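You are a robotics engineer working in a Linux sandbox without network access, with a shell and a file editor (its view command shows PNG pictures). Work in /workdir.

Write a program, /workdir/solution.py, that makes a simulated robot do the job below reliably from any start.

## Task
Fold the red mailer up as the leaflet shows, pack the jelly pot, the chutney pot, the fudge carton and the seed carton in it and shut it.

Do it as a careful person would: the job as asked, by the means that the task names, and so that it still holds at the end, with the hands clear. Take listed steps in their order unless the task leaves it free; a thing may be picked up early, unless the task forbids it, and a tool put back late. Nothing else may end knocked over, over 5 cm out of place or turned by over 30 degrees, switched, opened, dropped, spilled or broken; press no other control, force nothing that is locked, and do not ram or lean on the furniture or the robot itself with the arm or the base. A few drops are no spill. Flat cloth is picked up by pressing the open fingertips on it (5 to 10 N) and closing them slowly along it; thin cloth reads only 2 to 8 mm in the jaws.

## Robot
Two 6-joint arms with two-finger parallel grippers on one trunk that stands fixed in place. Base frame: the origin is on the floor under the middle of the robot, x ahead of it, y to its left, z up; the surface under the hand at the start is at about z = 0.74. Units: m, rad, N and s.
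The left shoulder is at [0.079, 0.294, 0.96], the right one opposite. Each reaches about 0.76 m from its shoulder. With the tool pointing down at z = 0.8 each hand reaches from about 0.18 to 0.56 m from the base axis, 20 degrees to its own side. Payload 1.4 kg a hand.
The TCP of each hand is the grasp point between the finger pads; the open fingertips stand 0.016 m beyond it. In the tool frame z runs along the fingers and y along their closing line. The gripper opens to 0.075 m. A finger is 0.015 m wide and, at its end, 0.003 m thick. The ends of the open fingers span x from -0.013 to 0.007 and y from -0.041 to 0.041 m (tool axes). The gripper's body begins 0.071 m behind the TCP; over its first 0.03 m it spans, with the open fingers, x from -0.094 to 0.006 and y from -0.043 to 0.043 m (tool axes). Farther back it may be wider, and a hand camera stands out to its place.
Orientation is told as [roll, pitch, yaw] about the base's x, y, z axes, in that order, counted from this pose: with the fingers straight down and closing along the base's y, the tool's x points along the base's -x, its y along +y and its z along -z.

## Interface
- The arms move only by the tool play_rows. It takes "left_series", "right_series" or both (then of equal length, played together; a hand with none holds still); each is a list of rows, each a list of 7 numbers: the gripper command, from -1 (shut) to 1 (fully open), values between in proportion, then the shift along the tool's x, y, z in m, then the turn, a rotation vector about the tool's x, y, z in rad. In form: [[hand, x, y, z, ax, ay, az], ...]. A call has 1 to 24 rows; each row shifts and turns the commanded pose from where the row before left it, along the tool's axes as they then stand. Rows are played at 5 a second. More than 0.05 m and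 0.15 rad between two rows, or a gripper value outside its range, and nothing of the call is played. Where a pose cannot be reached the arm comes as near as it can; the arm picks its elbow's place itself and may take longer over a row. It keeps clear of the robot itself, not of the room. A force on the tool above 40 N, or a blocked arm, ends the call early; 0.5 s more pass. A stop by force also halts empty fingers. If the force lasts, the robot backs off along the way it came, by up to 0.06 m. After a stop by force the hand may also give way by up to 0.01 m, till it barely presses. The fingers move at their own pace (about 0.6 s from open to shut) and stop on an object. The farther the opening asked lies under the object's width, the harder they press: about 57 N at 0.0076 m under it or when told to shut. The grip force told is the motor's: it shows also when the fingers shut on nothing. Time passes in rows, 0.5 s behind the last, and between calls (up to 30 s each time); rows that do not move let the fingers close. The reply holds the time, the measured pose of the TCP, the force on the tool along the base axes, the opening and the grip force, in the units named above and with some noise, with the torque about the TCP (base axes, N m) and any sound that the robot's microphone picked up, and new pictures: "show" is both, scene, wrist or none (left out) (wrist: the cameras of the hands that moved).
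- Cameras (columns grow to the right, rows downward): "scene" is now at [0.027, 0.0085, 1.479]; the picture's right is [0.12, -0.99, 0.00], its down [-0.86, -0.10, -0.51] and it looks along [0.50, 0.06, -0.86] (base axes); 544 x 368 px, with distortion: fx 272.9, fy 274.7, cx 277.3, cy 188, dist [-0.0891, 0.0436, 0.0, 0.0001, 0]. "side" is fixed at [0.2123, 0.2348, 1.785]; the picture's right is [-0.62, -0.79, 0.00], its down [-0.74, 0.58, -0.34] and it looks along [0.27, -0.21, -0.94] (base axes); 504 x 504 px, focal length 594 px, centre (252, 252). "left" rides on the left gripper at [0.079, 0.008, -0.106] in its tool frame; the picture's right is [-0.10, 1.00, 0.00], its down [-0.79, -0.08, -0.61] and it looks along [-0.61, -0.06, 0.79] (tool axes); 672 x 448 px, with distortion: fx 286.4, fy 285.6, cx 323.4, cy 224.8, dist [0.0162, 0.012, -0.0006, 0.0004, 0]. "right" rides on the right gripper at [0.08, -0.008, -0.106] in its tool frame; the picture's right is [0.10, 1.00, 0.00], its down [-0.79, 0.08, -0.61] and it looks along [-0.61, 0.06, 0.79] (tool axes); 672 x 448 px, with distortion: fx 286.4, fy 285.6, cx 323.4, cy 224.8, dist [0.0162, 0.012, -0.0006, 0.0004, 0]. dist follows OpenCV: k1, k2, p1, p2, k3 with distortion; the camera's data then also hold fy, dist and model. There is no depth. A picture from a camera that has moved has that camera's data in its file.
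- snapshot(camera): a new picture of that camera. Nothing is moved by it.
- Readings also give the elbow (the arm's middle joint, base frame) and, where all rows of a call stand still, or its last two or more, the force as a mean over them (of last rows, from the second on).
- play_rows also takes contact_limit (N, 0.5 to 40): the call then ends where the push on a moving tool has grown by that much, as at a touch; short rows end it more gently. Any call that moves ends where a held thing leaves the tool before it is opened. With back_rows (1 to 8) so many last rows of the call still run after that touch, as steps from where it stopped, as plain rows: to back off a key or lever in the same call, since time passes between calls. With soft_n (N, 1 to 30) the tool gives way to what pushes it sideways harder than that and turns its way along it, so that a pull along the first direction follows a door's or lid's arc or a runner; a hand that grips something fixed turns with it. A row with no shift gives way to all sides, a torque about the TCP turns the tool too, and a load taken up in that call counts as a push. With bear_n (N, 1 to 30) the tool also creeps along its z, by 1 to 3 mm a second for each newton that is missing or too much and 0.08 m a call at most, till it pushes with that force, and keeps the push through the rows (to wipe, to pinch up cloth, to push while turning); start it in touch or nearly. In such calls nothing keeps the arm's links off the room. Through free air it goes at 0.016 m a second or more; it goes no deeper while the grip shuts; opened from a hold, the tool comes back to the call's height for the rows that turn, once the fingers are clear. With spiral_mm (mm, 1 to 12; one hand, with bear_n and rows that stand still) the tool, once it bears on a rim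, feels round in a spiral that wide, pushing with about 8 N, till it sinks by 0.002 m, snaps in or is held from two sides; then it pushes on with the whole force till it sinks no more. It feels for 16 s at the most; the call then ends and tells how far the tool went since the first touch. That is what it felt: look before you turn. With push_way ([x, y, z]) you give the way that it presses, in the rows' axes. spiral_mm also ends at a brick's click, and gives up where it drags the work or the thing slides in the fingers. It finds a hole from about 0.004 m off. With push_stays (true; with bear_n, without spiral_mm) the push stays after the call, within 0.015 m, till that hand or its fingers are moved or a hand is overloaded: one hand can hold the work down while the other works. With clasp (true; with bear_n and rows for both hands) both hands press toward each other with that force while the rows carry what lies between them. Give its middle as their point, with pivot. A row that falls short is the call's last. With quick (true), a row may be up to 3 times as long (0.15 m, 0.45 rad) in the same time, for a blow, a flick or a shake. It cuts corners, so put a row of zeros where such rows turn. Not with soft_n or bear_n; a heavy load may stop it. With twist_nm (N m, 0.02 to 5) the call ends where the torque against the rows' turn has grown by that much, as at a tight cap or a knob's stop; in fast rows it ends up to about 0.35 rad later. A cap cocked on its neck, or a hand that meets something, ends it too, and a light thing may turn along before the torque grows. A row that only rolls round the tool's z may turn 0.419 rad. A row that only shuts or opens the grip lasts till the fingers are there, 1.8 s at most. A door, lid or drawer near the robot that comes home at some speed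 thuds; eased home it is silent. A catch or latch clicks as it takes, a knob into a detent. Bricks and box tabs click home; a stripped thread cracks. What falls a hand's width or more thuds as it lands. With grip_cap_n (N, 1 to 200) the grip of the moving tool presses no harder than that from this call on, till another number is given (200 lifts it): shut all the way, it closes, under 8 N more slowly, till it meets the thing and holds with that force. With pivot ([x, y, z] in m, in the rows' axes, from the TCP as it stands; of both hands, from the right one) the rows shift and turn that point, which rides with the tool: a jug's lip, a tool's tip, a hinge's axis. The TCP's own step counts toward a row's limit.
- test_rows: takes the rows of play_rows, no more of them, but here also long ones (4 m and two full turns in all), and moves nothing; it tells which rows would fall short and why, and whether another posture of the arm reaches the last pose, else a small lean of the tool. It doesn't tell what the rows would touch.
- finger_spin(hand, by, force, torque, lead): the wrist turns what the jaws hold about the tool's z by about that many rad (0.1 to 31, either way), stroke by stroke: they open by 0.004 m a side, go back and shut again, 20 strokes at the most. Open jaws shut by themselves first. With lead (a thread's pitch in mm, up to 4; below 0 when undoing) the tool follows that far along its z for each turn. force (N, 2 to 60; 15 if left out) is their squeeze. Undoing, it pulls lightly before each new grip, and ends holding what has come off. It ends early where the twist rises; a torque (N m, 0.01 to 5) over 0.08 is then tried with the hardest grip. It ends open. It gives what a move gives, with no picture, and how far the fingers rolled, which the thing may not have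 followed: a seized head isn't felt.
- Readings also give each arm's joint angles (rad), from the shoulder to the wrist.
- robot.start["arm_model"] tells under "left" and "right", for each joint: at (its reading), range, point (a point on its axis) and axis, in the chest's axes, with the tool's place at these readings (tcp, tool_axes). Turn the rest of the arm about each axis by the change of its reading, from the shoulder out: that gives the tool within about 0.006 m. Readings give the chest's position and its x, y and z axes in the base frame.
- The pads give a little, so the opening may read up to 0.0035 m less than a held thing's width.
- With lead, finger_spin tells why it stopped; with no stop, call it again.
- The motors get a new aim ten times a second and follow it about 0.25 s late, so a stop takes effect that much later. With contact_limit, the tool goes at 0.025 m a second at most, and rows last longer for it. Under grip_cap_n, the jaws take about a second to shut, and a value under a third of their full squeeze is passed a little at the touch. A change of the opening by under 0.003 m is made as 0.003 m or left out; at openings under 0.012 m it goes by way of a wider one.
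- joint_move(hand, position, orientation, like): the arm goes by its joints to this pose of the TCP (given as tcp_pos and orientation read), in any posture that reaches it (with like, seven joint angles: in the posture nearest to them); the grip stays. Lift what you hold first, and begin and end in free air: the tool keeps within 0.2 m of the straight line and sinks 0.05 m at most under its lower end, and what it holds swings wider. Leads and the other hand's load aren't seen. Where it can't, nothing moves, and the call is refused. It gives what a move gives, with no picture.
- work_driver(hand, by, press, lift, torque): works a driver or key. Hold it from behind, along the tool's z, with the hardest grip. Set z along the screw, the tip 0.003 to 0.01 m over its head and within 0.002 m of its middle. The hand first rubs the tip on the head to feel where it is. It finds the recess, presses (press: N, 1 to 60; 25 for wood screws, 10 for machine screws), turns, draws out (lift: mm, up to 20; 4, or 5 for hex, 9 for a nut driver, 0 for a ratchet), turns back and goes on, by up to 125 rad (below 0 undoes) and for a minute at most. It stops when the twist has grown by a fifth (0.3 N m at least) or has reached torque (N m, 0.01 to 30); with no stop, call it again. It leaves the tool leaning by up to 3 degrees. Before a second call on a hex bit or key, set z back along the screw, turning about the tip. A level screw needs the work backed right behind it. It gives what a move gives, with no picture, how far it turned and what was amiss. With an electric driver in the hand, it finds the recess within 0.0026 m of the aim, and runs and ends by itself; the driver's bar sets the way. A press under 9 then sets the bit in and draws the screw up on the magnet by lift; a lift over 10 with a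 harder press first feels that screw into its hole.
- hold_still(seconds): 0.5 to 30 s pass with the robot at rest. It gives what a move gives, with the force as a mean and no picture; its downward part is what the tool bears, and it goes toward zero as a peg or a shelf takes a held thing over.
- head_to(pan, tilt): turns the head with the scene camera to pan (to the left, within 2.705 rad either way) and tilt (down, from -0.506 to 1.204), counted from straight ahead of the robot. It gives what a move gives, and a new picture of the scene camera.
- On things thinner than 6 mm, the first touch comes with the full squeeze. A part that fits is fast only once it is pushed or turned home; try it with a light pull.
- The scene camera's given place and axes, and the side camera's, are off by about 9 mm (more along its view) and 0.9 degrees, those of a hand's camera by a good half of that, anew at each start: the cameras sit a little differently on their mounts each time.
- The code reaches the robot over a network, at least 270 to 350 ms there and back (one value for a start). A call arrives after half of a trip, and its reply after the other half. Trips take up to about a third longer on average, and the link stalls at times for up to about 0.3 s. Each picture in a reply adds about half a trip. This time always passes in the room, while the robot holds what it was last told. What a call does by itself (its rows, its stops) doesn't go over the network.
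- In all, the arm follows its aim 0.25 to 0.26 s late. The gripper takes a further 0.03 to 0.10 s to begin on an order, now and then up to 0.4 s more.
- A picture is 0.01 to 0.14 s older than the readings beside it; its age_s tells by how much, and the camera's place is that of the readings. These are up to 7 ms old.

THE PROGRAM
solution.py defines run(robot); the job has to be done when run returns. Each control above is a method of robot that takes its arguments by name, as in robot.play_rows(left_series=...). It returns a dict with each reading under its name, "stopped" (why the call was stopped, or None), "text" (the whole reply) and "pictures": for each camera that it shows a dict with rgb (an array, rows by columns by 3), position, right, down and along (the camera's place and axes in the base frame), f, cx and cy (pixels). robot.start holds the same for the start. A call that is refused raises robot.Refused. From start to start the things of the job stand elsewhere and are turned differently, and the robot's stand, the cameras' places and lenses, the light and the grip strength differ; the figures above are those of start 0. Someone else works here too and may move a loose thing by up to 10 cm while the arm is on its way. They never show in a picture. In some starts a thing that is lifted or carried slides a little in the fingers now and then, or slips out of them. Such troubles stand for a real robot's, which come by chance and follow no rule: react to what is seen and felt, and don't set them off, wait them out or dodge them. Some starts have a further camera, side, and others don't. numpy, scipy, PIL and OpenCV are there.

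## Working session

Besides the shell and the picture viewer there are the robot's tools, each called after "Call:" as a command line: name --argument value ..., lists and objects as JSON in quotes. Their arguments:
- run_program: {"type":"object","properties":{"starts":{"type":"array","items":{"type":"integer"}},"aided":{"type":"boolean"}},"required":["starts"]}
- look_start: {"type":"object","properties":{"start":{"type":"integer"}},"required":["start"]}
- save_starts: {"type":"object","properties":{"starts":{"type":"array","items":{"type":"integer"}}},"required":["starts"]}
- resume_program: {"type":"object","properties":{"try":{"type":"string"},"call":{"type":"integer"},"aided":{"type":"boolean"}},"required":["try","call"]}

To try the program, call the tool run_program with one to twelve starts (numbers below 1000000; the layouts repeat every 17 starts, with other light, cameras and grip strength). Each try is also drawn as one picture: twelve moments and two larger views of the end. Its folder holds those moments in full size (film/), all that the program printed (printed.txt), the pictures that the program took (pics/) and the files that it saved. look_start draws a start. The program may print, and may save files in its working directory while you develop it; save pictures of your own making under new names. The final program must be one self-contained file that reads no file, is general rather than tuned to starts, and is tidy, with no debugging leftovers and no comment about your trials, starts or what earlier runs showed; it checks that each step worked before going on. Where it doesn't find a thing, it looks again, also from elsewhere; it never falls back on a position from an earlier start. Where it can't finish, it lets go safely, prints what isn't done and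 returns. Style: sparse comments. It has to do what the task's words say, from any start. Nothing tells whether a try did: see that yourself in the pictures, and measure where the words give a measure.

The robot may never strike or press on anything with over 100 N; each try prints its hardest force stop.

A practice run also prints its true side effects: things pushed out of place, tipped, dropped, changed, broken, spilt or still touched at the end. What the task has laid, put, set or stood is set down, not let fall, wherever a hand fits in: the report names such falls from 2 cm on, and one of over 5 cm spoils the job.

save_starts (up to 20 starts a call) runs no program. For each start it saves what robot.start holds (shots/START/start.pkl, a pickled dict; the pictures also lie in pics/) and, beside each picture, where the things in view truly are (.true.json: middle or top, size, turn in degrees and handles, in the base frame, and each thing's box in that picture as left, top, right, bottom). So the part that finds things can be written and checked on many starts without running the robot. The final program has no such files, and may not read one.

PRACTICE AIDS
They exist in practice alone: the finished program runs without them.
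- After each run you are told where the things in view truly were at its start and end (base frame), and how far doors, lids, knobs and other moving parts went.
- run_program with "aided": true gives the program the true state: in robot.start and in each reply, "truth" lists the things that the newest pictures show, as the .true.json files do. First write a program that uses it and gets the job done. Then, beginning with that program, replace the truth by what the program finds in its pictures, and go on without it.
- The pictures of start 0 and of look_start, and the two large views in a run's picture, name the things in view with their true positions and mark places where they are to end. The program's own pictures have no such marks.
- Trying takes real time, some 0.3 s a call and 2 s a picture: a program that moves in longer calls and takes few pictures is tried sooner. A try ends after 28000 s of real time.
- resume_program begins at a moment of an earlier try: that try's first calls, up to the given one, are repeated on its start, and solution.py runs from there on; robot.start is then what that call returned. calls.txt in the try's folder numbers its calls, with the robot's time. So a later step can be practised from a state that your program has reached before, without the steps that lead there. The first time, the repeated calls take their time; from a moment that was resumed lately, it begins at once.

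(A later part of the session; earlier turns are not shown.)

```bash
cd /workdir && n=$(grep -n "^OTHER = " solution.py | cut -d: -f1); sed -n 561,${n}p solution.py
```

```text
    def __init__(self, view, cell=.004):
        xs, ys = np.arange(.1, .9, cell), np.arange(-.8, .8, cell)
        colour, seen = top_view(view, xs, ys, TABLE)
        tint, bright = wood_tint(view)
        off, lit = tints(colour) - tint, colour[..., 1] / bright
        wood = (np.abs(off) < (.1, .17)).all(2) & (lit > .3)
        pale = (off[..., 1] < -.2) & (lit > .9)
        seen &= redness(colour) < RED

        def edge(places, wood, lit, seen):
            """The first of the places where the wood ends or suddenly gets darker."""
            both = seen[3:] & seen[:-3]
            gone = ((~wood[3:] | (lit[3:] < .75 * lit[:-3])) & both).sum(1) > .6 * np.maximum(both.sum(1), 16)
            return places[2 + np.argmax(np.r_[gone[:-1], True])]

        rows, columns = np.flatnonzero(xs < .37)[::-1], np.abs(ys) < .4
        self.near = edge(xs[rows], *[a[rows][:, columns] for a in (wood, lit, seen)])
        rows = (xs > .35) & (xs < .8)
        self.left, self.right = [edge(ys[c], *[a[rows].T[c] for a in (wood, lit, seen)])
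                                 for c in (np.flatnonzero(ys > .47), np.flatnonzero(ys < -.47)[::-1])]
        pale &= (xs > .5)[:, None] & (ys < self.left - .03) & (ys > self.right + .03)
        _, parts, stats, _ = cv2.connectedComponentsWithStats(pale.astype(np.uint8))
        self.foot = np.array([(.9, self.right), (.9, self.left)])
        if len(stats) > 1 and stats[1:, 4].max() * cell ** 2 > .008:
            sheet = parts == 1 + stats[1:, 4].argmax()
            hull = cv2.convexHull(np.argwhere(sheet))[:, 0] * cell + (xs[0], ys[0])
            hull = cv2.approxPolyDP(hull.astype(np.float32), .012, True)[:, 0]
            ends = [e for e in np.stack([hull, np.roll(hull, 1, 0)], 1) if abs(e[0, 1] - e[1, 1]) > .2]
            if ends:
                self.foot = min(ends, key=lambda e: e[:, 0].sum()).astype(float)
                self.foot = self.foot[self.foot[:, 1].argsort()]

    def far(self, y):
        """How far ahead the top is free."""
        (x0, y0), (x1, y1) = self.foot
        return np.interp(y, (y0 - .1, y0 - .03, y1 + .03, y1 + .1), (.9, x0, x1, .9))

    def holds(self, p, rim=0.):
        x, y = p[..., 0], p[..., 1]
        return (x > self.near + rim) & (x < self.far(y) - rim) & (y < self.left - rim) & (y > self.right + rim)


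# Length, width, height; the label's half sizes; the tints of the rim round it and of the sides, against the wood.
GOODS = {'jelly pot': ((.044, .044, .032), (.0165, .0165), (-.06, .17), (-.03, .2)),
         'chutney pot': ((.044, .044, .032), (.0165, .0165), (-.5, .02), (-.35, .05)),
         'fudge carton': ((.06, .034, .02), (.025, .0115), (-.18, -.25), (-.1, -.14)),
         'seed carton': ((.056, .038, .018), (.023, .012), (-.42, -.07), (-.32, .04))}
LABEL = (-.22, -.355)


def outline(name, half, yaw):
    turn = np.radians(np.arange(0, 360, 15))
    shape = np.c_[np.cos(turn), np.sin(turn)] if 'pot' in name else np.array([(1, 1), (1, -1), (-1, -1), (-1, 1)])
    return (shape * half) @ rz(yaw)[:2, :2].T


def match_good(view, name, near, goods, reach=.02, cell=.00125):
    """How badly a good's picture fits near a point (0: perfectly, 1: like bare wood), its place and its yaw.
    What the other known goods cover does not count."""
    (length, width, height), label, rim, sides = GOODS[name]
    half, top = int(.062 / cell), near + UP * height
    grid = np.arange(-half - int(reach / cell), half + int(reach / cell) + 1) * cell
    colour, seen = top_view(view, top[0] + grid, top[1] + grid, top[2])
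    seen = seen.astype(np.uint8)
    for other in goods.keys() - {name}:
        (at, yaw), size = goods[other], vec(*GOODS[other][0])
        rays = outline(other, size[:2] / 2 + .002, yaw) + (at - view.p)[:2]
        cast = np.vstack([rays * (view.p - top)[2] / ((view.p - at)[2] - z) for z in (0, size[2])]) + (view.p - top)[:2]
        cv2.fillConvexPoly(seen, cv2.convexHull(np.round((cast[:, ::-1] - grid[0]) / cell).astype(np.int32)), 0)
    tint = np.clip(tints(colour) - wood_tint(view)[0], -.55, .3)
    picture = np.dstack([tint, (tint ** 2).sum(2), np.ones(seen.shape)]) * (seen & (redness(colour) < RED + .1))[..., None]
    foot, blur = (view.p - top)[:2] * height / (view.p[2] - near[2]), np.linalg.norm(view.p - top) / view.f[0] / cell

    def paint(layers):
        drawn = np.zeros((2 * half + 1, 2 * half + 1, 2), np.float32)
        for points, value in layers:
            cv2.fillConvexPoly(drawn, cv2.convexHull(np.round((points[:, ::-1] / cell + half) * 16).astype(np.int32)), value, shift=4)
        return drawn

    def at(yaw):
        shape, around = [outline(name, (length / 2 + d, width / 2 + d), yaw) for d in (0, .007)]
        skirt = np.r_[shape, shape + foot * (.25 if 'pot' in name else 1)]
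        model = cv2.GaussianBlur(paint([(skirt, sides), (shape, rim), (outline(name, label, yaw), LABEL)]), (0, 0), .9 * blur)
        layers = [(np.r_[around, around + foot], 0 if 'pot' in name else 1)]
        window = paint(layers + [(np.r_[shape, around - .007 * unit(foot)], 1)])[..., :1]
        strength = (model ** 2).sum(2, keepdims=True)
        weights = np.dstack([-2 * model, np.ones(window.shape), .4 * strength]) * window / (strength * window).sum()
        miss = .6 + cv2.matchTemplate(picture.astype(np.float32), weights.astype(np.float32), cv2.TM_CCORR)
        i, j = np.unravel_index(miss.argmin(), miss.shape)
        return miss[i, j], near + (grid[i + half], grid[j + half], 0), yaw

    best = min(map(at, [0] if 'pot' in name else range(0, 180, 15)), key=lambda b: b[0])
    return best if 'pot' in name else min(map(at, best[2] + np.arange(-8, 9, 2)), key=lambda b: b[0])


def within_reach(p):
    return np.hypot(p[0] - .06, abs(p[1]) - .3) < .68


def find_goods(view, table, names, found, cell=.003):
    """Adds to found the places and yaws of those of the named goods that the picture shows on the table."""
    xs, ys = np.arange(table.near, .8, cell), np.arange(table.right, table.left, cell)
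    colour, seen = top_view(view, xs, ys, TABLE + .025)
    tint, bright = wood_tint(view)
    pale = seen & (tints(colour)[..., 1] < tint[1] - .17) & (colour[..., 1] > .8 * bright) & (redness(colour) < tint[0] - .08)
    _, _, stats, middles = cv2.connectedComponentsWithStats(cv2.morphologyEx(pale.astype(np.uint8), cv2.MORPH_CLOSE, np.ones((3, 3))))
    spots = [vec(xs[int(i)], ys[int(j)], TABLE) for (j, i), area in zip(middles, stats[:, 4] * cell ** 2) if 2e-4 < area < .005]
    spots = [spot for spot in spots if table.holds(spot, .015) and within_reach(spot)]
    while True:
        tries = [(*match_good(view, name, spot, found, cell=.002), name) for spot in spots for name in names if name not in found]
        tries = [t for t in tries if t[0] < .35 and all(np.linalg.norm(t[1] - other) > .032 for other, _ in found.values())]
        if not tries:
            return
        _, at, yaw, name = min(tries, key=lambda t: t[0])
        found[name], spots = (at, yaw), [spot for spot in spots if np.linalg.norm(spot - at) > .02]


TIP = vec(0, 0, .016)
OPEN = .075
PLAY = np.radians([.18, .04, .03, .03, .05, .07])
LEAD = np.radians([.17, .6, .4, .28, .37, .3]) + PLAY


def sd(deg):
    return np.sin(np.radians(deg))


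def cd(deg):
    return np.cos(np.radians(deg))


def tool(tip, along, camera, at=TIP):
    """The TCP pose that puts the hand's point `at` on tip, with the fingers along and the camera toward camera."""
    z = unit(along)
    x = unit(camera - z * (z @ camera))
    R = np.c_[x, np.cross(z, x), z]
    return tip - R @ at, R


class Trouble(Exception):
    """The job cannot go on."""


class Mishap(Trouble):
    """A step went wrong and may be tried again."""


class Arms:
    """Plays ways, lists of (position, axes) or (position, axes, opening), leading each joint by its friction."""

    def __init__(self, robot):
        self.robot, self.now, self.clicks = robot, robot.start, 0
        self.aim, self.sent, self.lead, self.trail = {}, {}, {}, {hand: [] for hand in SIDE}
        for hand in SIDE:
            self.anew(hand)
        self.gap = {h: min(OPEN, self.opening(h)) for h in SIDE}

    def anew(self, hand):
        self.lead[hand] = np.zeros(6)
        self.aim[hand], self.sent[hand] = self.pose(hand), self.reading(hand)

    def note(self, reply):
        self.now = reply
        self.clicks += str(reply.get('heard')).count('click')

    def reading(self, hand):
        return (np.array(self.now[hand + '_tcp_pos'], float),
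                Rot.from_euler('xyz', self.now[hand + '_orientation']).as_matrix() @ R0)

    def joints(self, hand):
        return ik(hand, *self.reading(hand), off=AS_TOLD)[0] - PLAY * self.lead[hand] / LEAD

    def pose(self, hand):
        return fk(hand, self.joints(hand))

    def point(self, hand, at=TIP):
        p, R = self.pose(hand)
        return p + R @ at

    def opening(self, hand):
        return self.now[hand + '_finger_gap']

    def _steps(self, ways, step, turn):
        at = {h: (*self.aim[h], self.gap[h]) for h in ways}
        out = {h: [] for h in ways}
        for k in range(max(len(w) for w in ways.values())):
            to = {h: (*w[min(k, len(w) - 1)], at[h][2])[:3] for h, w in ways.items()}
            spin = {h: logr(at[h][1].T @ to[h][1]) for h in ways}
            low = any((p + R @ TIP)[2] < TABLE + .035 for p, R, _ in to.values())
            most = min(step, .017) if low else step
            n = max(max(np.linalg.norm(to[h][0] - at[h][0]) / most, np.linalg.norm(spin[h]) / turn) for h in ways)
            n = max(1, int(np.ceil(n - 1e-6)))
            for h in ways:
                (p, R, _), (p1, R1, gap) = at[h], to[h]
                a, b = p + R @ TIP, p1 + R1 @ TIP
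                for f in np.arange(1, n + 1) / n:
                    Rf = R @ rotv(spin[h] * f)
                    out[h].append((a + (b - a) * f - Rf @ TIP, Rf, gap))
            at = to
        return out

    def _row(self, hand, p, R, gap):
        q = ik(hand, p, R)[0]
        self.lead[hand] = np.clip(self.lead[hand] + np.clip(2 * (q - ik(hand, *self.aim[hand])[0]), -LEAD, LEAD), -LEAD, LEAD)
        (p0, A), (p1, B) = self.sent[hand], fk(hand, q + self.lead[hand], off=AS_TOLD)
        shift, spin = [v * min(1, most / (np.linalg.norm(v) + 1e-9)) for v, most in ((A.T @ (p1 - p0), .049), (logr(A.T @ B), .148))]
        self.aim[hand], self.gap[hand], self.sent[hand] = (p, R), gap, (p0 + A @ shift, A @ rotv(spin))
        return [float(a) for a in (np.clip(2 * gap / OPEN - 1, -1, 1), *shift, *spin)]

    def play(self, ways, step=.033, turn=.125, carrying=False, **options):
        steps, k = self._steps(ways, step, turn), 0
        while k < len(next(iter(steps.values()))):
            series = {h + '_series': [self._row(h, *r) for r in rows[k:k + 24]] for h, rows in steps.items()}
            self.note(self.robot.play_rows(**series, **options))
            k += 24
            why = self.now['stopped'] or 'out of reach' * ('out of reach' in self.now['text'])
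            if why:
                for h in SIDE:
                    if h in ways or f'({h} hand)' in why:
                        self.anew(h)
                emptied = re.search(r'in row (\d+)[^:]*: the held thing left', why)
                if carrying or not emptied:
                    raise Mishap(why.split(';')[0])
                k += int(emptied[1]) - 25
        for h in ways:
            self.trail[h].append((*self.pose(h), self.gap[h]))

    def align(self, hand):
        """Takes the place where the hand hangs in free air for the one that it was sent to."""
        self.aim[hand], self.sent[hand] = self.pose(hand), fk(hand, self.joints(hand) + self.lead[hand], off=AS_TOLD)

    def settle(self, hand, within=.002, **options):
        """Makes up, in free air, for what the hand stands off its aim."""
        for _ in range(2):
            p, R = self.aim[hand]
            if np.linalg.norm(p + R @ TIP - self.point(hand)) > within:
                self.align(hand)
                self.move(hand, (p, R), (p, R), **options)

    def move(self, hand, *way, **options):
        self.play({hand: list(way)}, **options)

    def swing(self, hand, *corners):
        """A way through sets of joint angles, along which the joints turn evenly."""
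        q0, way, self.trail[hand] = ik(hand, *self.aim[hand])[0], [], []
        for q1 in corners:
            Q = np.linspace(q0, q1, 9)
            p, R = fk(hand, Q)
            steps = np.linalg.norm(np.diff(p, axis=0), axis=1) / .031, [np.linalg.norm(logr(A.T @ B)) / .12 for A, B in zip(R, R[1:])]
            way += list(zip(*fk(hand, np.linspace(q0, q1, int(8 * np.max(steps)) + 2)[1:]))) + [fk(hand, q1)]
            q0 = q1
        return way

    def raised(self, hand, by):
        p, R = self.pose(hand)
        return p + UP * by, R

    def lacking(self, hand, tip):
        """The force that would bring the fingertips from where they are to tip."""
        J = jacobian(hand, self.joints(hand), self.point(hand))[:3]
        return np.linalg.solve(J / KP @ J.T + np.eye(3) / 1500, tip - self.point(hand))

    def push(self, hand):
        """The force that the fingertips put on things, from how far the joints lag."""
        q = self.joints(hand)
        trust = 1 / vec(.45, 1.2, .6, .07, .07, .05)
        J = jacobian(hand, q, self.point(hand))[:3].T * trust[:, None]
        return np.linalg.lstsq(J, KP * (ik(hand, *self.sent[hand], off=AS_TOLD)[0] - self.lead[hand] - q) * trust, rcond=None)[0]


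# Solids are boxes with rounded edges: middle, axes, half sizes, rounding.
TOP = (vec(.6, 0, TABLE - .1), np.eye(3), vec(.45, .9, .1), 0)
TRUNK = (vec(.03, 0, .885), np.eye(3), vec(.13, .4, .045), .012)
NEIGHBOURS = [(vec(.5, s * .95, TABLE), np.eye(3), vec(.5, .28, .15), 0) for s in (1, -1)]
LINKS = ((2, 3, .045), (3, 4, .04), (4, 6, .036))
LEVER = vec(.42, .42, .36, .25, .2, .12)
MARGIN = .02


def bounds(points, R, rounding=0.):
    low, high = (points @ R).min(0), (points @ R).max(0)
    return R @ (low + high) / 2, R, (high - low) / 2, rounding


def panel_solids(m):
    out = {}
    for name, (R, t) in frames(m.ang).items():
        flat = np.array([(u, v, w) for u, v in PANELS[name][3] for w in (0, CARD)])
        out[name] = bounds(m.world(flat @ R.T + t), m.R @ R)
    return out


def good_solid(name, at, yaw):
    size = vec(*GOODS[name][0])
    return at + UP * size[2] / 2, rz(yaw), size / 2, 0


def leaflet_solid(foot):
    across = unit(np.r_[foot[1] - foot[0], 0])
    slope = unit(np.cross(across, UP) + UP)
    ends = np.c_[foot, [TABLE, TABLE]] + np.outer((-.02, .02), across)
    return bounds(np.r_[ends, ends + .35 * slope], np.c_[slope, across, np.cross(slope, across)], .004)


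def arm_solids(hand, q, gap):
    """An arm as the other one must avoid it; the robot itself keeps the two further apart than they could be."""
    p, R, links = fk(hand, q, True)
    out = [bounds(hull, R, .004 if k < 4 else .018) for k, hull in enumerate(hand_hulls(p, R, gap))]
    for i, j, radius in ((1, 2, .05), *LINKS):
        along = unit(links[j][0] - links[i][0])
        axes = np.c_[along, links[1][1], np.cross(along, links[1][1])]
        out.append(bounds(np.array([links[i][0], links[j][0]]), axes, radius + .018))
    return out


def hand_points(gap):
    out = []
    for hull in hand_hulls(np.zeros(3), np.eye(3), gap):
        grid = hull.reshape(2, 2, 2, 3)
        for axis in range(3):
            ends = np.moveaxis(grid, axis, 0)
            n = int(np.linalg.norm(ends[1] - ends[0], axis=-1).max() / .027) + 2
            grid = np.moveaxis(np.linspace(ends[0], ends[1], n), 0, axis)
        out.append(grid.reshape(-1, 3))
    return np.vstack(out)


class Space:
    """The room that a hand has among solids; load: points of what it holds, in the tool's frame."""

    def __init__(self, hand, gap, solids, load=()):
        self.hand, self.points = hand, np.vstack([hand_points(gap), *load])
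        self.radii = np.r_[np.full(len(self.points), .002), np.repeat([r for *_, r in LINKS], 6)]
        self.middle, self.axes, self.half, self.rounding = map(np.array, zip(*solids))

    def gaps(self, Q):
        """The distance from each solid, for each set of joint angles."""
        p, R, links = fk(self.hand, Q, True)
        arm = [np.linspace(links[i][0], links[j][0], 6, axis=1) for i, j, _ in LINKS]
        pts = np.concatenate([p[:, None] + self.points @ R.transpose(0, 2, 1), *arm], 1).astype(np.float32)
        out = []
        for middle, axes, half in zip(self.middle, self.axes, self.half):
            beyond = np.maximum(np.abs((pts - middle) @ axes) - half, 0)
            out.append((np.sqrt(np.einsum('...i,...i', beyond, beyond)) - self.radii).min(1))
        return np.array(out).T - self.rounding

    def room(self, *poses):
        """The least room, in m, that the hand has at these poses; a joint's end counts too."""
        Q, free = zip(*[ik(self.hand, *pose[:2]) for pose in poses])
        return min(self.gaps(np.array(Q)).min(), .2 * (min(free) - .02))

    def route(self, q0, q1):
        """The corners of a short free way in joint space, or None. Near its ends it may pass closer."""
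        hand, ends, rng = self.hand, np.array([q0, q1]), np.random.default_rng(0)
        tight, tips = self.gaps(ends), fk(hand, ends)[0]
        tight = np.minimum(.7 * tight, tight - .001)

        def between(a, b, step):
            return np.linspace(a, b, int(np.linalg.norm((b - a) * LEVER) / step) + 2)[1:]

        def toward(a, b):
            """The free part of the straight way from a to b, and whether that is all of it."""
            Q = between(a, b, .012)
            gone = np.linalg.norm(fk(hand, Q)[0][:, None] - tips, axis=2)
            free = (self.gaps(Q) > np.minimum((tight + .25 * gone[..., None]).min(1), MARGIN)).all(1)
            return (Q, True) if free.all() else (Q[:max(0, free.argmin() - 1)], False)

        def grow(tree, target):
            way = min(tree, key=lambda way: np.linalg.norm((way[-1] - target) * LEVER))
            Q, there = toward(way[-1], target)
            tree += [way + [q] for q in Q[::-1][::5][::-1]]
            return there

        def shortened(way):
            out, left = way[:1], [q for a, b in zip(way, way[1:]) for q in between(a, b, .04)]
            while left:
                k = next((k for k in range(len(left) - 1, 0, -1) if toward(out[-1], left[k])[1]), 0)
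                out, left = out + [left[k]], left[k + 1:]
            return out

        if toward(q0, q1)[1]:
            return [q1]
        trees = [[q0]], [[q1]]
        backs = [(k, *ik(hand, p + way * d, R)) for d in (.05, .11, .18) for k, (p, R) in enumerate(zip(*fk(hand, ends)))
                 for way in (UP, -R[:, 2], vec(0, SIDE[hand], .3))]
        spread = np.linspace(.05, .2, 300)[:, None] * (1, .7, .7, .7, .7, .4) / LEVER
        Q = q0 + (q1 - q0) * rng.uniform(0, 1, (300, 1)) + rng.normal(0, spread)
        Q = np.clip(Q, np.maximum(Q_LO + .06, (-9, -9, .55, -9, -9, -9)), Q_HI - .06)
        for k, target in [(k, q) for k, q, room in backs if room > .03] + [(i % 2, q) for i, q in enumerate(Q)]:
            grow(trees[k], target)
            if grow(trees[1 - k], trees[k][-1][-1]):
                return shortened(shortened(trees[0][-1] + trees[1][-1][-2::-1])[::-1])[-2::-1]
        return None


OTHER = {'left': 'right', 'right': 'left'}
```

```bash
cd /workdir && a=$(grep -n "^class Dragging\|^def .*" solution.py | head -0); sed -n '/^        self.until(clear, lambda/,/^def side_of/p' solution.py; awk '{ if (length($0) > 140) n++; if (length($0) > m) m = length($0) } END { print n, m }' solution.py; grep -n 'print(' solution.py; grep -n '#' solution.py
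```

```text
        self.until(clear, lambda: self.park(*crowding()), 'the goods cannot be moved out of the way', tries=10)


def _blank_depth(cell=.002):
    mask = np.zeros((260, 260), np.uint8)
    for *_, poly in PANELS.values():
        cv2.fillPoly(mask, [np.round((poly + (.26, .16)) / cell).astype(np.int32)], 1)
    return cv2.distanceTransform(mask, cv2.DIST_L2, 5) * cell


DEPTH = _blank_depth()


def depth_on_blank(uv):
    i = np.clip(np.round((uv[..., :2] + (.26, .16)) / .002).astype(int), 0, 259)
    return DEPTH[i[..., 1], i[..., 0]]


def pressing(hand, tip):
    out = vec(tip[0] - .06, tip[1] - .3 * SIDE[hand], 0)
    far = np.clip((np.linalg.norm(out) - .4) / .15, 0, 1)
    return tool(tip, vec(0, -.25 * SIDE[hand], -1) + .5 * far * unit(out), -U)


class Dragging(Handling):
    def overlap(self, m):
        """How far a flat blank would reach into the leaflet."""
        rim = m.world(EDGE_AT)
        return (rim[:, 0] - self.table.far(rim[:, 1])).max()

    def strokes(self, shift, turn):
        """Two fingertip paths that drag the blank by shift and turn; the tips slip, so they go twice as far."""
        m, n = self.box, 6
        grid = np.array([(u, v, 0) for u in np.arange(-.21, .22, .02) for v in np.arange(-.1, .28, .02)])
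        path = [m.world(grid[depth_on_blank(grid) > .012])]
        ok = np.ones(len(path[0]), bool)
        for i in range(n):
            o = m.o + shift * i / n
            path.append((path[-1] - o) @ rz(2 * turn / n).T + o + 2 * shift / n)
            after = Mailer(m.o + shift * (i + 1) / n, m.yaw + turn * (i + 1) / n)
            ok &= depth_on_blank(after.local(path[-1])) > .015
        path = np.array(path)
        ok &= self.table.holds(path, .02).all(0) & (np.linalg.norm(path[-1] - path[0], axis=1) < .2)
        can = {}
        for hand in SIDE:
            space = self.space(hand, 0, without=(*NAMES, OTHER[hand]))
            can[hand] = path[:, [k for k in np.flatnonzero(ok) if (path[:, k, 1] * SIDE[hand]).min() > -.15 and
                                 space.room(*[pressing(hand, p + UP * .03) for p in path[::3, k]]) > .012]]
            if not can[hand].size:
                return None
        d = can['left'][:, :, None] - can['right'][:, None]
        apart = np.linalg.norm(d, axis=3).min(0)
        centre = np.linalg.norm((can['left'][0, :, None] + can['right'][0, None]) / 2 - m.world((0, .05, 0)), axis=2)
        score = np.where((d[..., 1].min(0) > .12) & (apart > .17), np.minimum(apart, .26) - .5 * centre, -1)
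        i, j = np.unravel_index(score.argmax(), score.shape)
        return None if score[i, j] < 0 else {'left': can['left'][:, i], 'right': can['right'][:, j]}

    def drag_toward(self, goal):
        a, m = self.arms, self.box
        shift, turn = goal.o - m.o, wrap(goal.yaw - m.yaw, 180)
        for part in (1, .75, .55, .4, .3, .2, .12):
            over = max(self.overlap(m.moved(*shift[:2] * part * f, turn * part * f)) + .008 for f in (.5, .75, 1))
            step = shift * part - U * max(0, 1.5 * over)
            paths = self.strokes(step, turn * part)
            if paths:
                break
        else:
            raise Trouble('no way to drag the blank')
        a.play({h: a.swing(h, ik(h, *pressing(h, p[0] + UP * .05))[0]) + [(*pressing(h, p[0] + UP * .03), 0)] * 2 for h, p in paths.items()})
        ways = {h: [pressing(h, q - UP * .009) for q in (*p[:-1], p[-1] + .012 * unit(p[-1] - p[-2]))] + [pressing(h, p[-1] + UP * .07)]
                for h, p in paths.items()}
        try:
            a.play(ways, step=.015)
            self.box = m.moved(*step[:2], turn * part)
        except Mishap:
            a.play({h: [a.raised(h, .07)] for h in SIDE}, step=.015)

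    def drag(self):
        """Drags the flat blank to the middle, with its lid toward the left or the right."""
        yaw = 0 if abs(wrap(self.box.yaw, 180)) < 90 else 180
        goal = Mailer((.395, -.02 * cd(yaw), TABLE), yaw)
        goal = goal.moved(x=min(0, -self.overlap(goal) - .01))

        def there():
            self.look_at_blank()
            return np.linalg.norm(goal.o - self.box.o) < .012 and abs(wrap(yaw - self.box.yaw, 180)) < 4

        self.until(there, lambda: self.drag_toward(goal), 'the blank does not come into place', tries=16)


def behind(out, hinge, r, angle, off=0.):
    """A point at r from a hinge of the base, off behind a wall that stands at this angle."""
    return out * (hinge + r * cd(angle) + off * sd(angle)) + UP * (CARD / 2 + r * sd(angle) - off * cd(angle))


class Folding(Dragging):
    """Raises the front and back walls while the blank lies crosswise."""

    def crosswise(self):
        """The hand at the front wall, the hand at the lid, and the way to the robot in the mailer's frame."""
        return ('right', 'left', -U) if cd(self.box.yaw) > 0 else ('left', 'right', U)

    def pad(self, out, side, tip, tilt, gap=.07, forward=0, finger=1):
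        """The open hand with its outer (1) or inner (-1) fingertip at tip."""
        along = leaning(out, tilt) * cd(forward) - side * sd(forward)
        return (*self.pose(tip + finger * (UP * sd(tilt) - out * cd(tilt)) * gap / 2, along, side), gap)

    def pushing(self, hand, pose, tip, force):
        """The command for a pose in which the hand pushes at tip with that force, both in the mailer's frame."""
        return (*loaded(hand, *pose[:2], self.box.world(tip), self.box.R @ force), *pose[2:])

    def finger(self, hand, tip, along, camera, force=0 * U):
        return self.pushing(hand, (*self.pose(tip, along, camera), 0), tip, force)

    def press(self, hand, tip, along, camera, force=17, high=.04):
        """Holds the mailer down with a shut hand."""
        a = self.arms
        self.approach(hand, lambda: self.finger(hand, tip + UP * high, along, camera))
        a.move(hand, self.pose(tip + UP * (high - .025), along, camera))
        a.settle(hand)
        self.holds[hand] = 'base'
        a.move(hand, self.pose(tip, along, camera), self.finger(hand, tip, along, camera, -UP * force), step=.01)

    def on_panel(self, name, point, **angles):
        """Where a point of the flat blank is with hinges at these angles, and its panel's turn."""
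        R, shift = frames({**self.box.ang, **self.known, **angles})[name]
        return R @ np.asarray(point, float) + shift, R

    def at_flap(self, hand, name, at, angle, along, camera):
        """The shut hand behind the point `at` of a flap that stands at this angle."""
        return self.finger(hand, self.on_panel(name, (*at, -.0035), **{name: angle})[0], along, camera)

    def push_flap(self, hand, name, at, force, stages, harder=0.):
        """Folds a flap through stages (angle, fingers, camera) with about that force, and that much harder at the end.
        It pushes more where the hand falls behind. Returns how hard the flap pushed back at each angle."""
        a, m, extra, felt = self.arms, self.box, np.zeros(3), {}
        for k, (angle, *turn) in enumerate(stages + stages[-1:] * (2 if harder else 1)):
            tip, R = self.on_panel(name, (*at, -.0035), **{name: angle})
            bent = np.clip((angle - m.ang[name]) / (12 + max(0, m.ang[name]) / 2), 0, 1)
            a.move(hand, self.finger(hand, tip, *turn, R[:, 2] * (force * bent + harder * (k >= len(stages))) + extra), step=.012)
            extra += .8 * a.lacking(hand, m.world(tip)) @ m.R * (bent > 0)
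            extra *= min(1, (force + 1.5) / (np.linalg.norm(extra) + 1e-9))
            felt[angle] = a.push(hand) @ m.R @ R[:, 2]
        return felt

    def bend(self, hand, name, at, force, stages, seconds, harder=0.):
        """Overfolds a flap, lets the crease take a set, and backs off as the flap springs back."""
        felt = self.push_flap(hand, name, at, force, stages, harder)
        self.wait(seconds)
        self.arms.move(hand, *[self.at_flap(hand, name, at, *stage) for stage in stages[::-1] if stage[0] > stages[-1][0] / 2 - 22], step=.02)
        return felt

    def fold(self, name, least, act, expected):
        self.until(lambda: self.box.ang[name] > least, act, f'the fold "{name}" does not stay', expected)

    def prise(self):
        """Lifts the lid by friction on its far edge till its creases keep it off the table. True if it held."""
        a, (_, hand, near) = self.arms, self.crosswise()

        def at(beyond, angle, up, along=0., down=0.):
            tip = behind(V, .059, .2255 + beyond, angle, CARD / 2) + UP * up
            return self.pushing(hand, self.pad(V, near, tip, 11 - 1.2 * angle), tip, -along * (V * cd(angle) + UP * sd(angle)) - down * UP)

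        self.travel(hand, at(.012, 0, .04))
        a.move(hand, at(.012, 0, .012))
        a.settle(hand)
        a.move(hand, *[at(.012, 0, 0, down=3)] * 2, step=.006)
        floor = self.box.local(a.point(hand))[2] - .035 * sd(11)
        a.move(hand, at(-.012, 0, floor, down=3.2), at(-.005, 0, floor, along=6, down=3.2), step=.006)
        a.move(hand, *[at(-.005, x, 0, along=6) for x in np.linspace(0, 32, 9)], step=.012)
        self.wait(3)
        held = a.push(hand) @ self.box.R @ V < -2.5
        a.move(hand, at(.025, 32, 0), step=.02)
        self.look(dict(lid=6 if held else 1))
        return held

    def raise_lid(self):
        a, (f, b, near) = self.arms, self.crosswise()
        self.press(f, vec(0, -.025, CARD), leaning(-V, 47), near)
        self.look()
        if not any(self.prise() for _ in range(4)):
            raise Mishap('the lid does not come off the table')
        self.travel(b, self.pad(V, near, V * .31 + UP * .04, 48))
        a.move(b, self.pad(V, near, V * .303 + UP * .012, 48))
        a.settle(b)
        a.move(b, *[self.pad(V, near, vec(0, v, .004), 48) for v in (.303, .25)], step=.008)
        arc = [self.pad(V, near, behind(V, .059, .19, x, .003), min(48, 98 - .8 * x)) for x in range(10, 91, 10)]
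        a.move(b, *arc, step=.025)
        self.wait(4)
        a.move(b, *arc[:3:-1], self.pad(V, near, behind(V, .059, .26, 45), 45), step=.025)
        self.let_go(f, .03)

    def see_saw(self):
        """Tips the blank by its lid to get a finger under the front wall."""
        a, (f, b, near) = self.arms, self.crosswise()

        def on_lid(angle):
            return self.finger(b, behind(V, .059, .15, angle, -.005), leaning(V, 25) - .2 * near, near)

        def low(v, z):
            return self.finger(f, near * .022 + vec(0, v, z), leaning(-V, 55), near)

        self.travel(f, low(-.15, .03))
        a.move(f, low(-.15, .012))
        self.travel(b, on_lid(self.box.ang['back'] + 40))
        a.move(b, *[on_lid(x) for x in (60, 45, 30, 15)], step=.015)
        a.move(f, low(-.085, .008), step=.015)
        a.move(b, *[on_lid(x) for x in (30, 50, 75)], step=.015)
        self.look(dict(front=28))

    def front_wall(self):
        a, (f, b, near) = self.arms, self.crosswise()
        turn, u = (leaning(-V, 55), near), .022 * near[0]
        if self.box.ang['front'] < 30:
            self.see_saw()
        else:
            self.travel(f, self.at_flap(f, 'front', (u, -.14), 20, *turn))
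        self.press(b, vec(u, .005, CARD), leaning(V, 25) - .15 * near, near, 15, .06)
        self.look(dict(front=max(30, self.box.ang['front'])))
        if self.box.ang['front'] < 12:
            raise Mishap('the finger is not under the front wall')
        a.move(f, self.at_flap(f, 'front', (u, -.104), 18, *turn), step=.012)
        self.bend(f, 'front', (u, -.104), 5.3, [(x, *turn) for x in (35, 52, 69, 86, 103, 121, 138, 152)], 15, harder=4)
        a.move(f, self.at_flap(f, 'front', (u, -.15), 40, *turn))
        self.let_go(b, .09)

    def behind_lid(self, *angles):
        return [(x, leaning(V, np.clip(125 - .8 * x, 15, 55)), self.crosswise()[2]) for x in angles]

    def under_lid(self, r, angle):
        return self.at_flap(self.crosswise()[1], 'back', (0, .059 + r), *self.behind_lid(angle)[0])

    def raise_back_wall(self):
        a, (f, b, near) = self.arms, self.crosswise()
        self.travel(b, self.under_lid(.265, 9))
        a.move(b, self.under_lid(.26, 5.5), step=.01)
        a.settle(b)
        a.move(b, *[self.under_lid(*x) for x in ((.255, 4), (.245, 3.7), (.23, 4), (.2, 5), (.2, 20), (.2, 38))], step=.02)
        self.look()
        self.press(f, vec(0, .01, CARD), leaning(-V, 25) - .15 * near, near, 14, .06)
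        self.look()
        a.move(b, *[self.under_lid(*x) for x in ((.2, 43), (.2, 58), (.195, 72), (.14, 72), (.1, 70))], step=.02)
        self.bend(b, 'back', (0, .149), 2.4, self.behind_lid(78, 92, 104), 3)
        a.move(b, self.under_lid(.1, 55), self.under_lid(.11, 35), step=.02)
        self.let_go(f, .08)

    def back_wall(self):
        """Overfolds the back wall, with the other hand as a stop at the front."""
        a, (f, b, near) = self.arms, self.crosswise()

        def block(v, z, force=0):
            return self.finger(f, near * .022 + vec(0, v, z), leaning(-V, 55), near, -UP * force)

        self.travel(b, self.under_lid(.11, 35))
        self.approach(f, lambda: block(-.095, .02))
        a.move(f, block(-.066, .01))
        a.settle(f)
        a.move(f, block(-.066, .002), block(-.066, .002, 6), step=.008)
        self.bend(b, 'back', (0, .117), 3.8, self.behind_lid(55, 72, 89, 106, 126, 148), 15)
        a.play({b: [self.under_lid(.11, 50)], f: [block(-.07, .012), block(-.12, .04)]})

    def end_walls(self):
        self.fold('back', 26, self.raise_lid, dict(back=33, lid=10))
        self.fold('front', 80, self.front_wall, dict(front=87, fearL=-14, fearR=-14))
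        self.fold('back', 43, self.raise_back_wall, dict(back=50))
        self.fold('back', 77, self.back_wall, dict(back=83, lid=8))


def side_of(hand):
12 163
1048:                print(f'Trying again: {mishap}')
2062:            print(f'Stopped: {trouble}. Not done: ' + '; '.join(what for what, _ in steps[k:]) + '.')
2064:    print('The mailer is folded, packed and shut.')
12:# What the calibration finds: each camera's shift and turn on its mount, then its arm's errors (see fk).
119:# The mailer. Its frame: u to the right, v toward the lid, w up from the table.
604:# Length, width, height; the label's half sizes; the tints of the rim round it and of the sides, against the wood.
832:# Solids are boxes with rounded edges: middle, axes, half sizes, rounding.
958:# The fingertips' x, y toward the hand's side and height; where the fingers come from (0: that side, 90: the robot),
959:# their tilt, and where the camera points.
1142:# The free spot of the tray where each good is let down, the place to which it is slid, and the fingers' tilts that allow it.
1585:# A stroke at an ear: its angle, and the slant of the fingers there.
1589:# The stroke at an inner wall: its bend, where along it the finger pushes, how hard, and the hand's tilt, opening and slant.
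1903:# A stroke at a wing: its angle, and the azimuth that the fingers come from.
```

```bash
cd /workdir && for d in runs/0[4-9]*_start*; do f=$d/log.txt; [ -f $f ] || f=$d/printed.txt; grep -H "Trying again" $f 2>/dev/null; done | sed 's/runs\///; s/\/[a-z]*.txt:Trying again//' | cut -c1-150 | awk -F: '{k=$2 $3; gsub(/[0-9.]+/,"N",k); c[k]++; l[k]=l[k] " " $1} END {for (k in c) print c[k], k, "|", substr(l[k], length(l[k])-75)}' | sort -rn | head -40
```

```text
23  the left hand finds no free way | 70_start202 070_start202 070_start202 071_start216 071_start216 071_start216
22  the right hand finds no free way | t21 067_start21 067_start21 067_start24 067_start24 067_start24 072_start224
13  the fudge carton is no longer where it was | 72_start210 072_start229 073_start233 073_start235 073_start238 092_start309
11  stopped in row N (left hand) the held thing left the tool | 69_start207 072_start210 072_start224 072_start228 073_start233 073_start238
9  not to be seen jelly pot | rt43 068_start43 068_start43 068_start43 068_start43 068_start43 068_start43
8  the jelly pot is no longer where it was | 69_start203 069_start205 071_start220 071_start221 072_start226 092_start305
7  the chutney pot is no longer where it was | 69_start206 072_start218 073_start232 073_start239 092_start302 092_start308
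7  stopped in row N (right hand) the held thing left the tool |  065_start11 068_start50 071_start220 071_start222 071_start222 072_start229
7  stopped in row N (right hand) the force on the tool passed its limit at N N (the readings are from after the stop) | art11 065_start4 065_start4 065_start4 066_start12 071_start219 073_start236
7  out of reach | 5 066_start2 067_start33 069_start201 069_start201 069_start201 073_start239
6  the seed carton is no longer where it was |  065_start3 068_start38 069_start207 070_start214 070_start215 073_start231
6  stopped in row N (left hand) the force on the tool passed its limit at N N (the readings are from after the stop) |  063_start3 065_start1 065_start11 066_start13 067_start24 068_start35
4  the side flap has not come up |  063_start5 067_start31 070_start213 070_start215
4  the inner wall does not go down |  065_start11 065_start11 065_start11 065_start11
3  the seed carton does not go down |  070_start201 070_start201 070_start201
3  the right hand has no hold |  067_start24 073_start239 073_start239
3  the chutney pot does not go down |  065_start6 066_start13 066_start15
2  the lid does not lean back |  067_start21 067_start24
1  the fudge carton is not in the fingers |  066_start8
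1  the finger is not under the front wall |  073_start233
1  stopped in row N (right hand) the arm was blocked |  070_start210
1  stopped in row N (left hand) the arm was blocked (hand on something outside) |  070_start213
```

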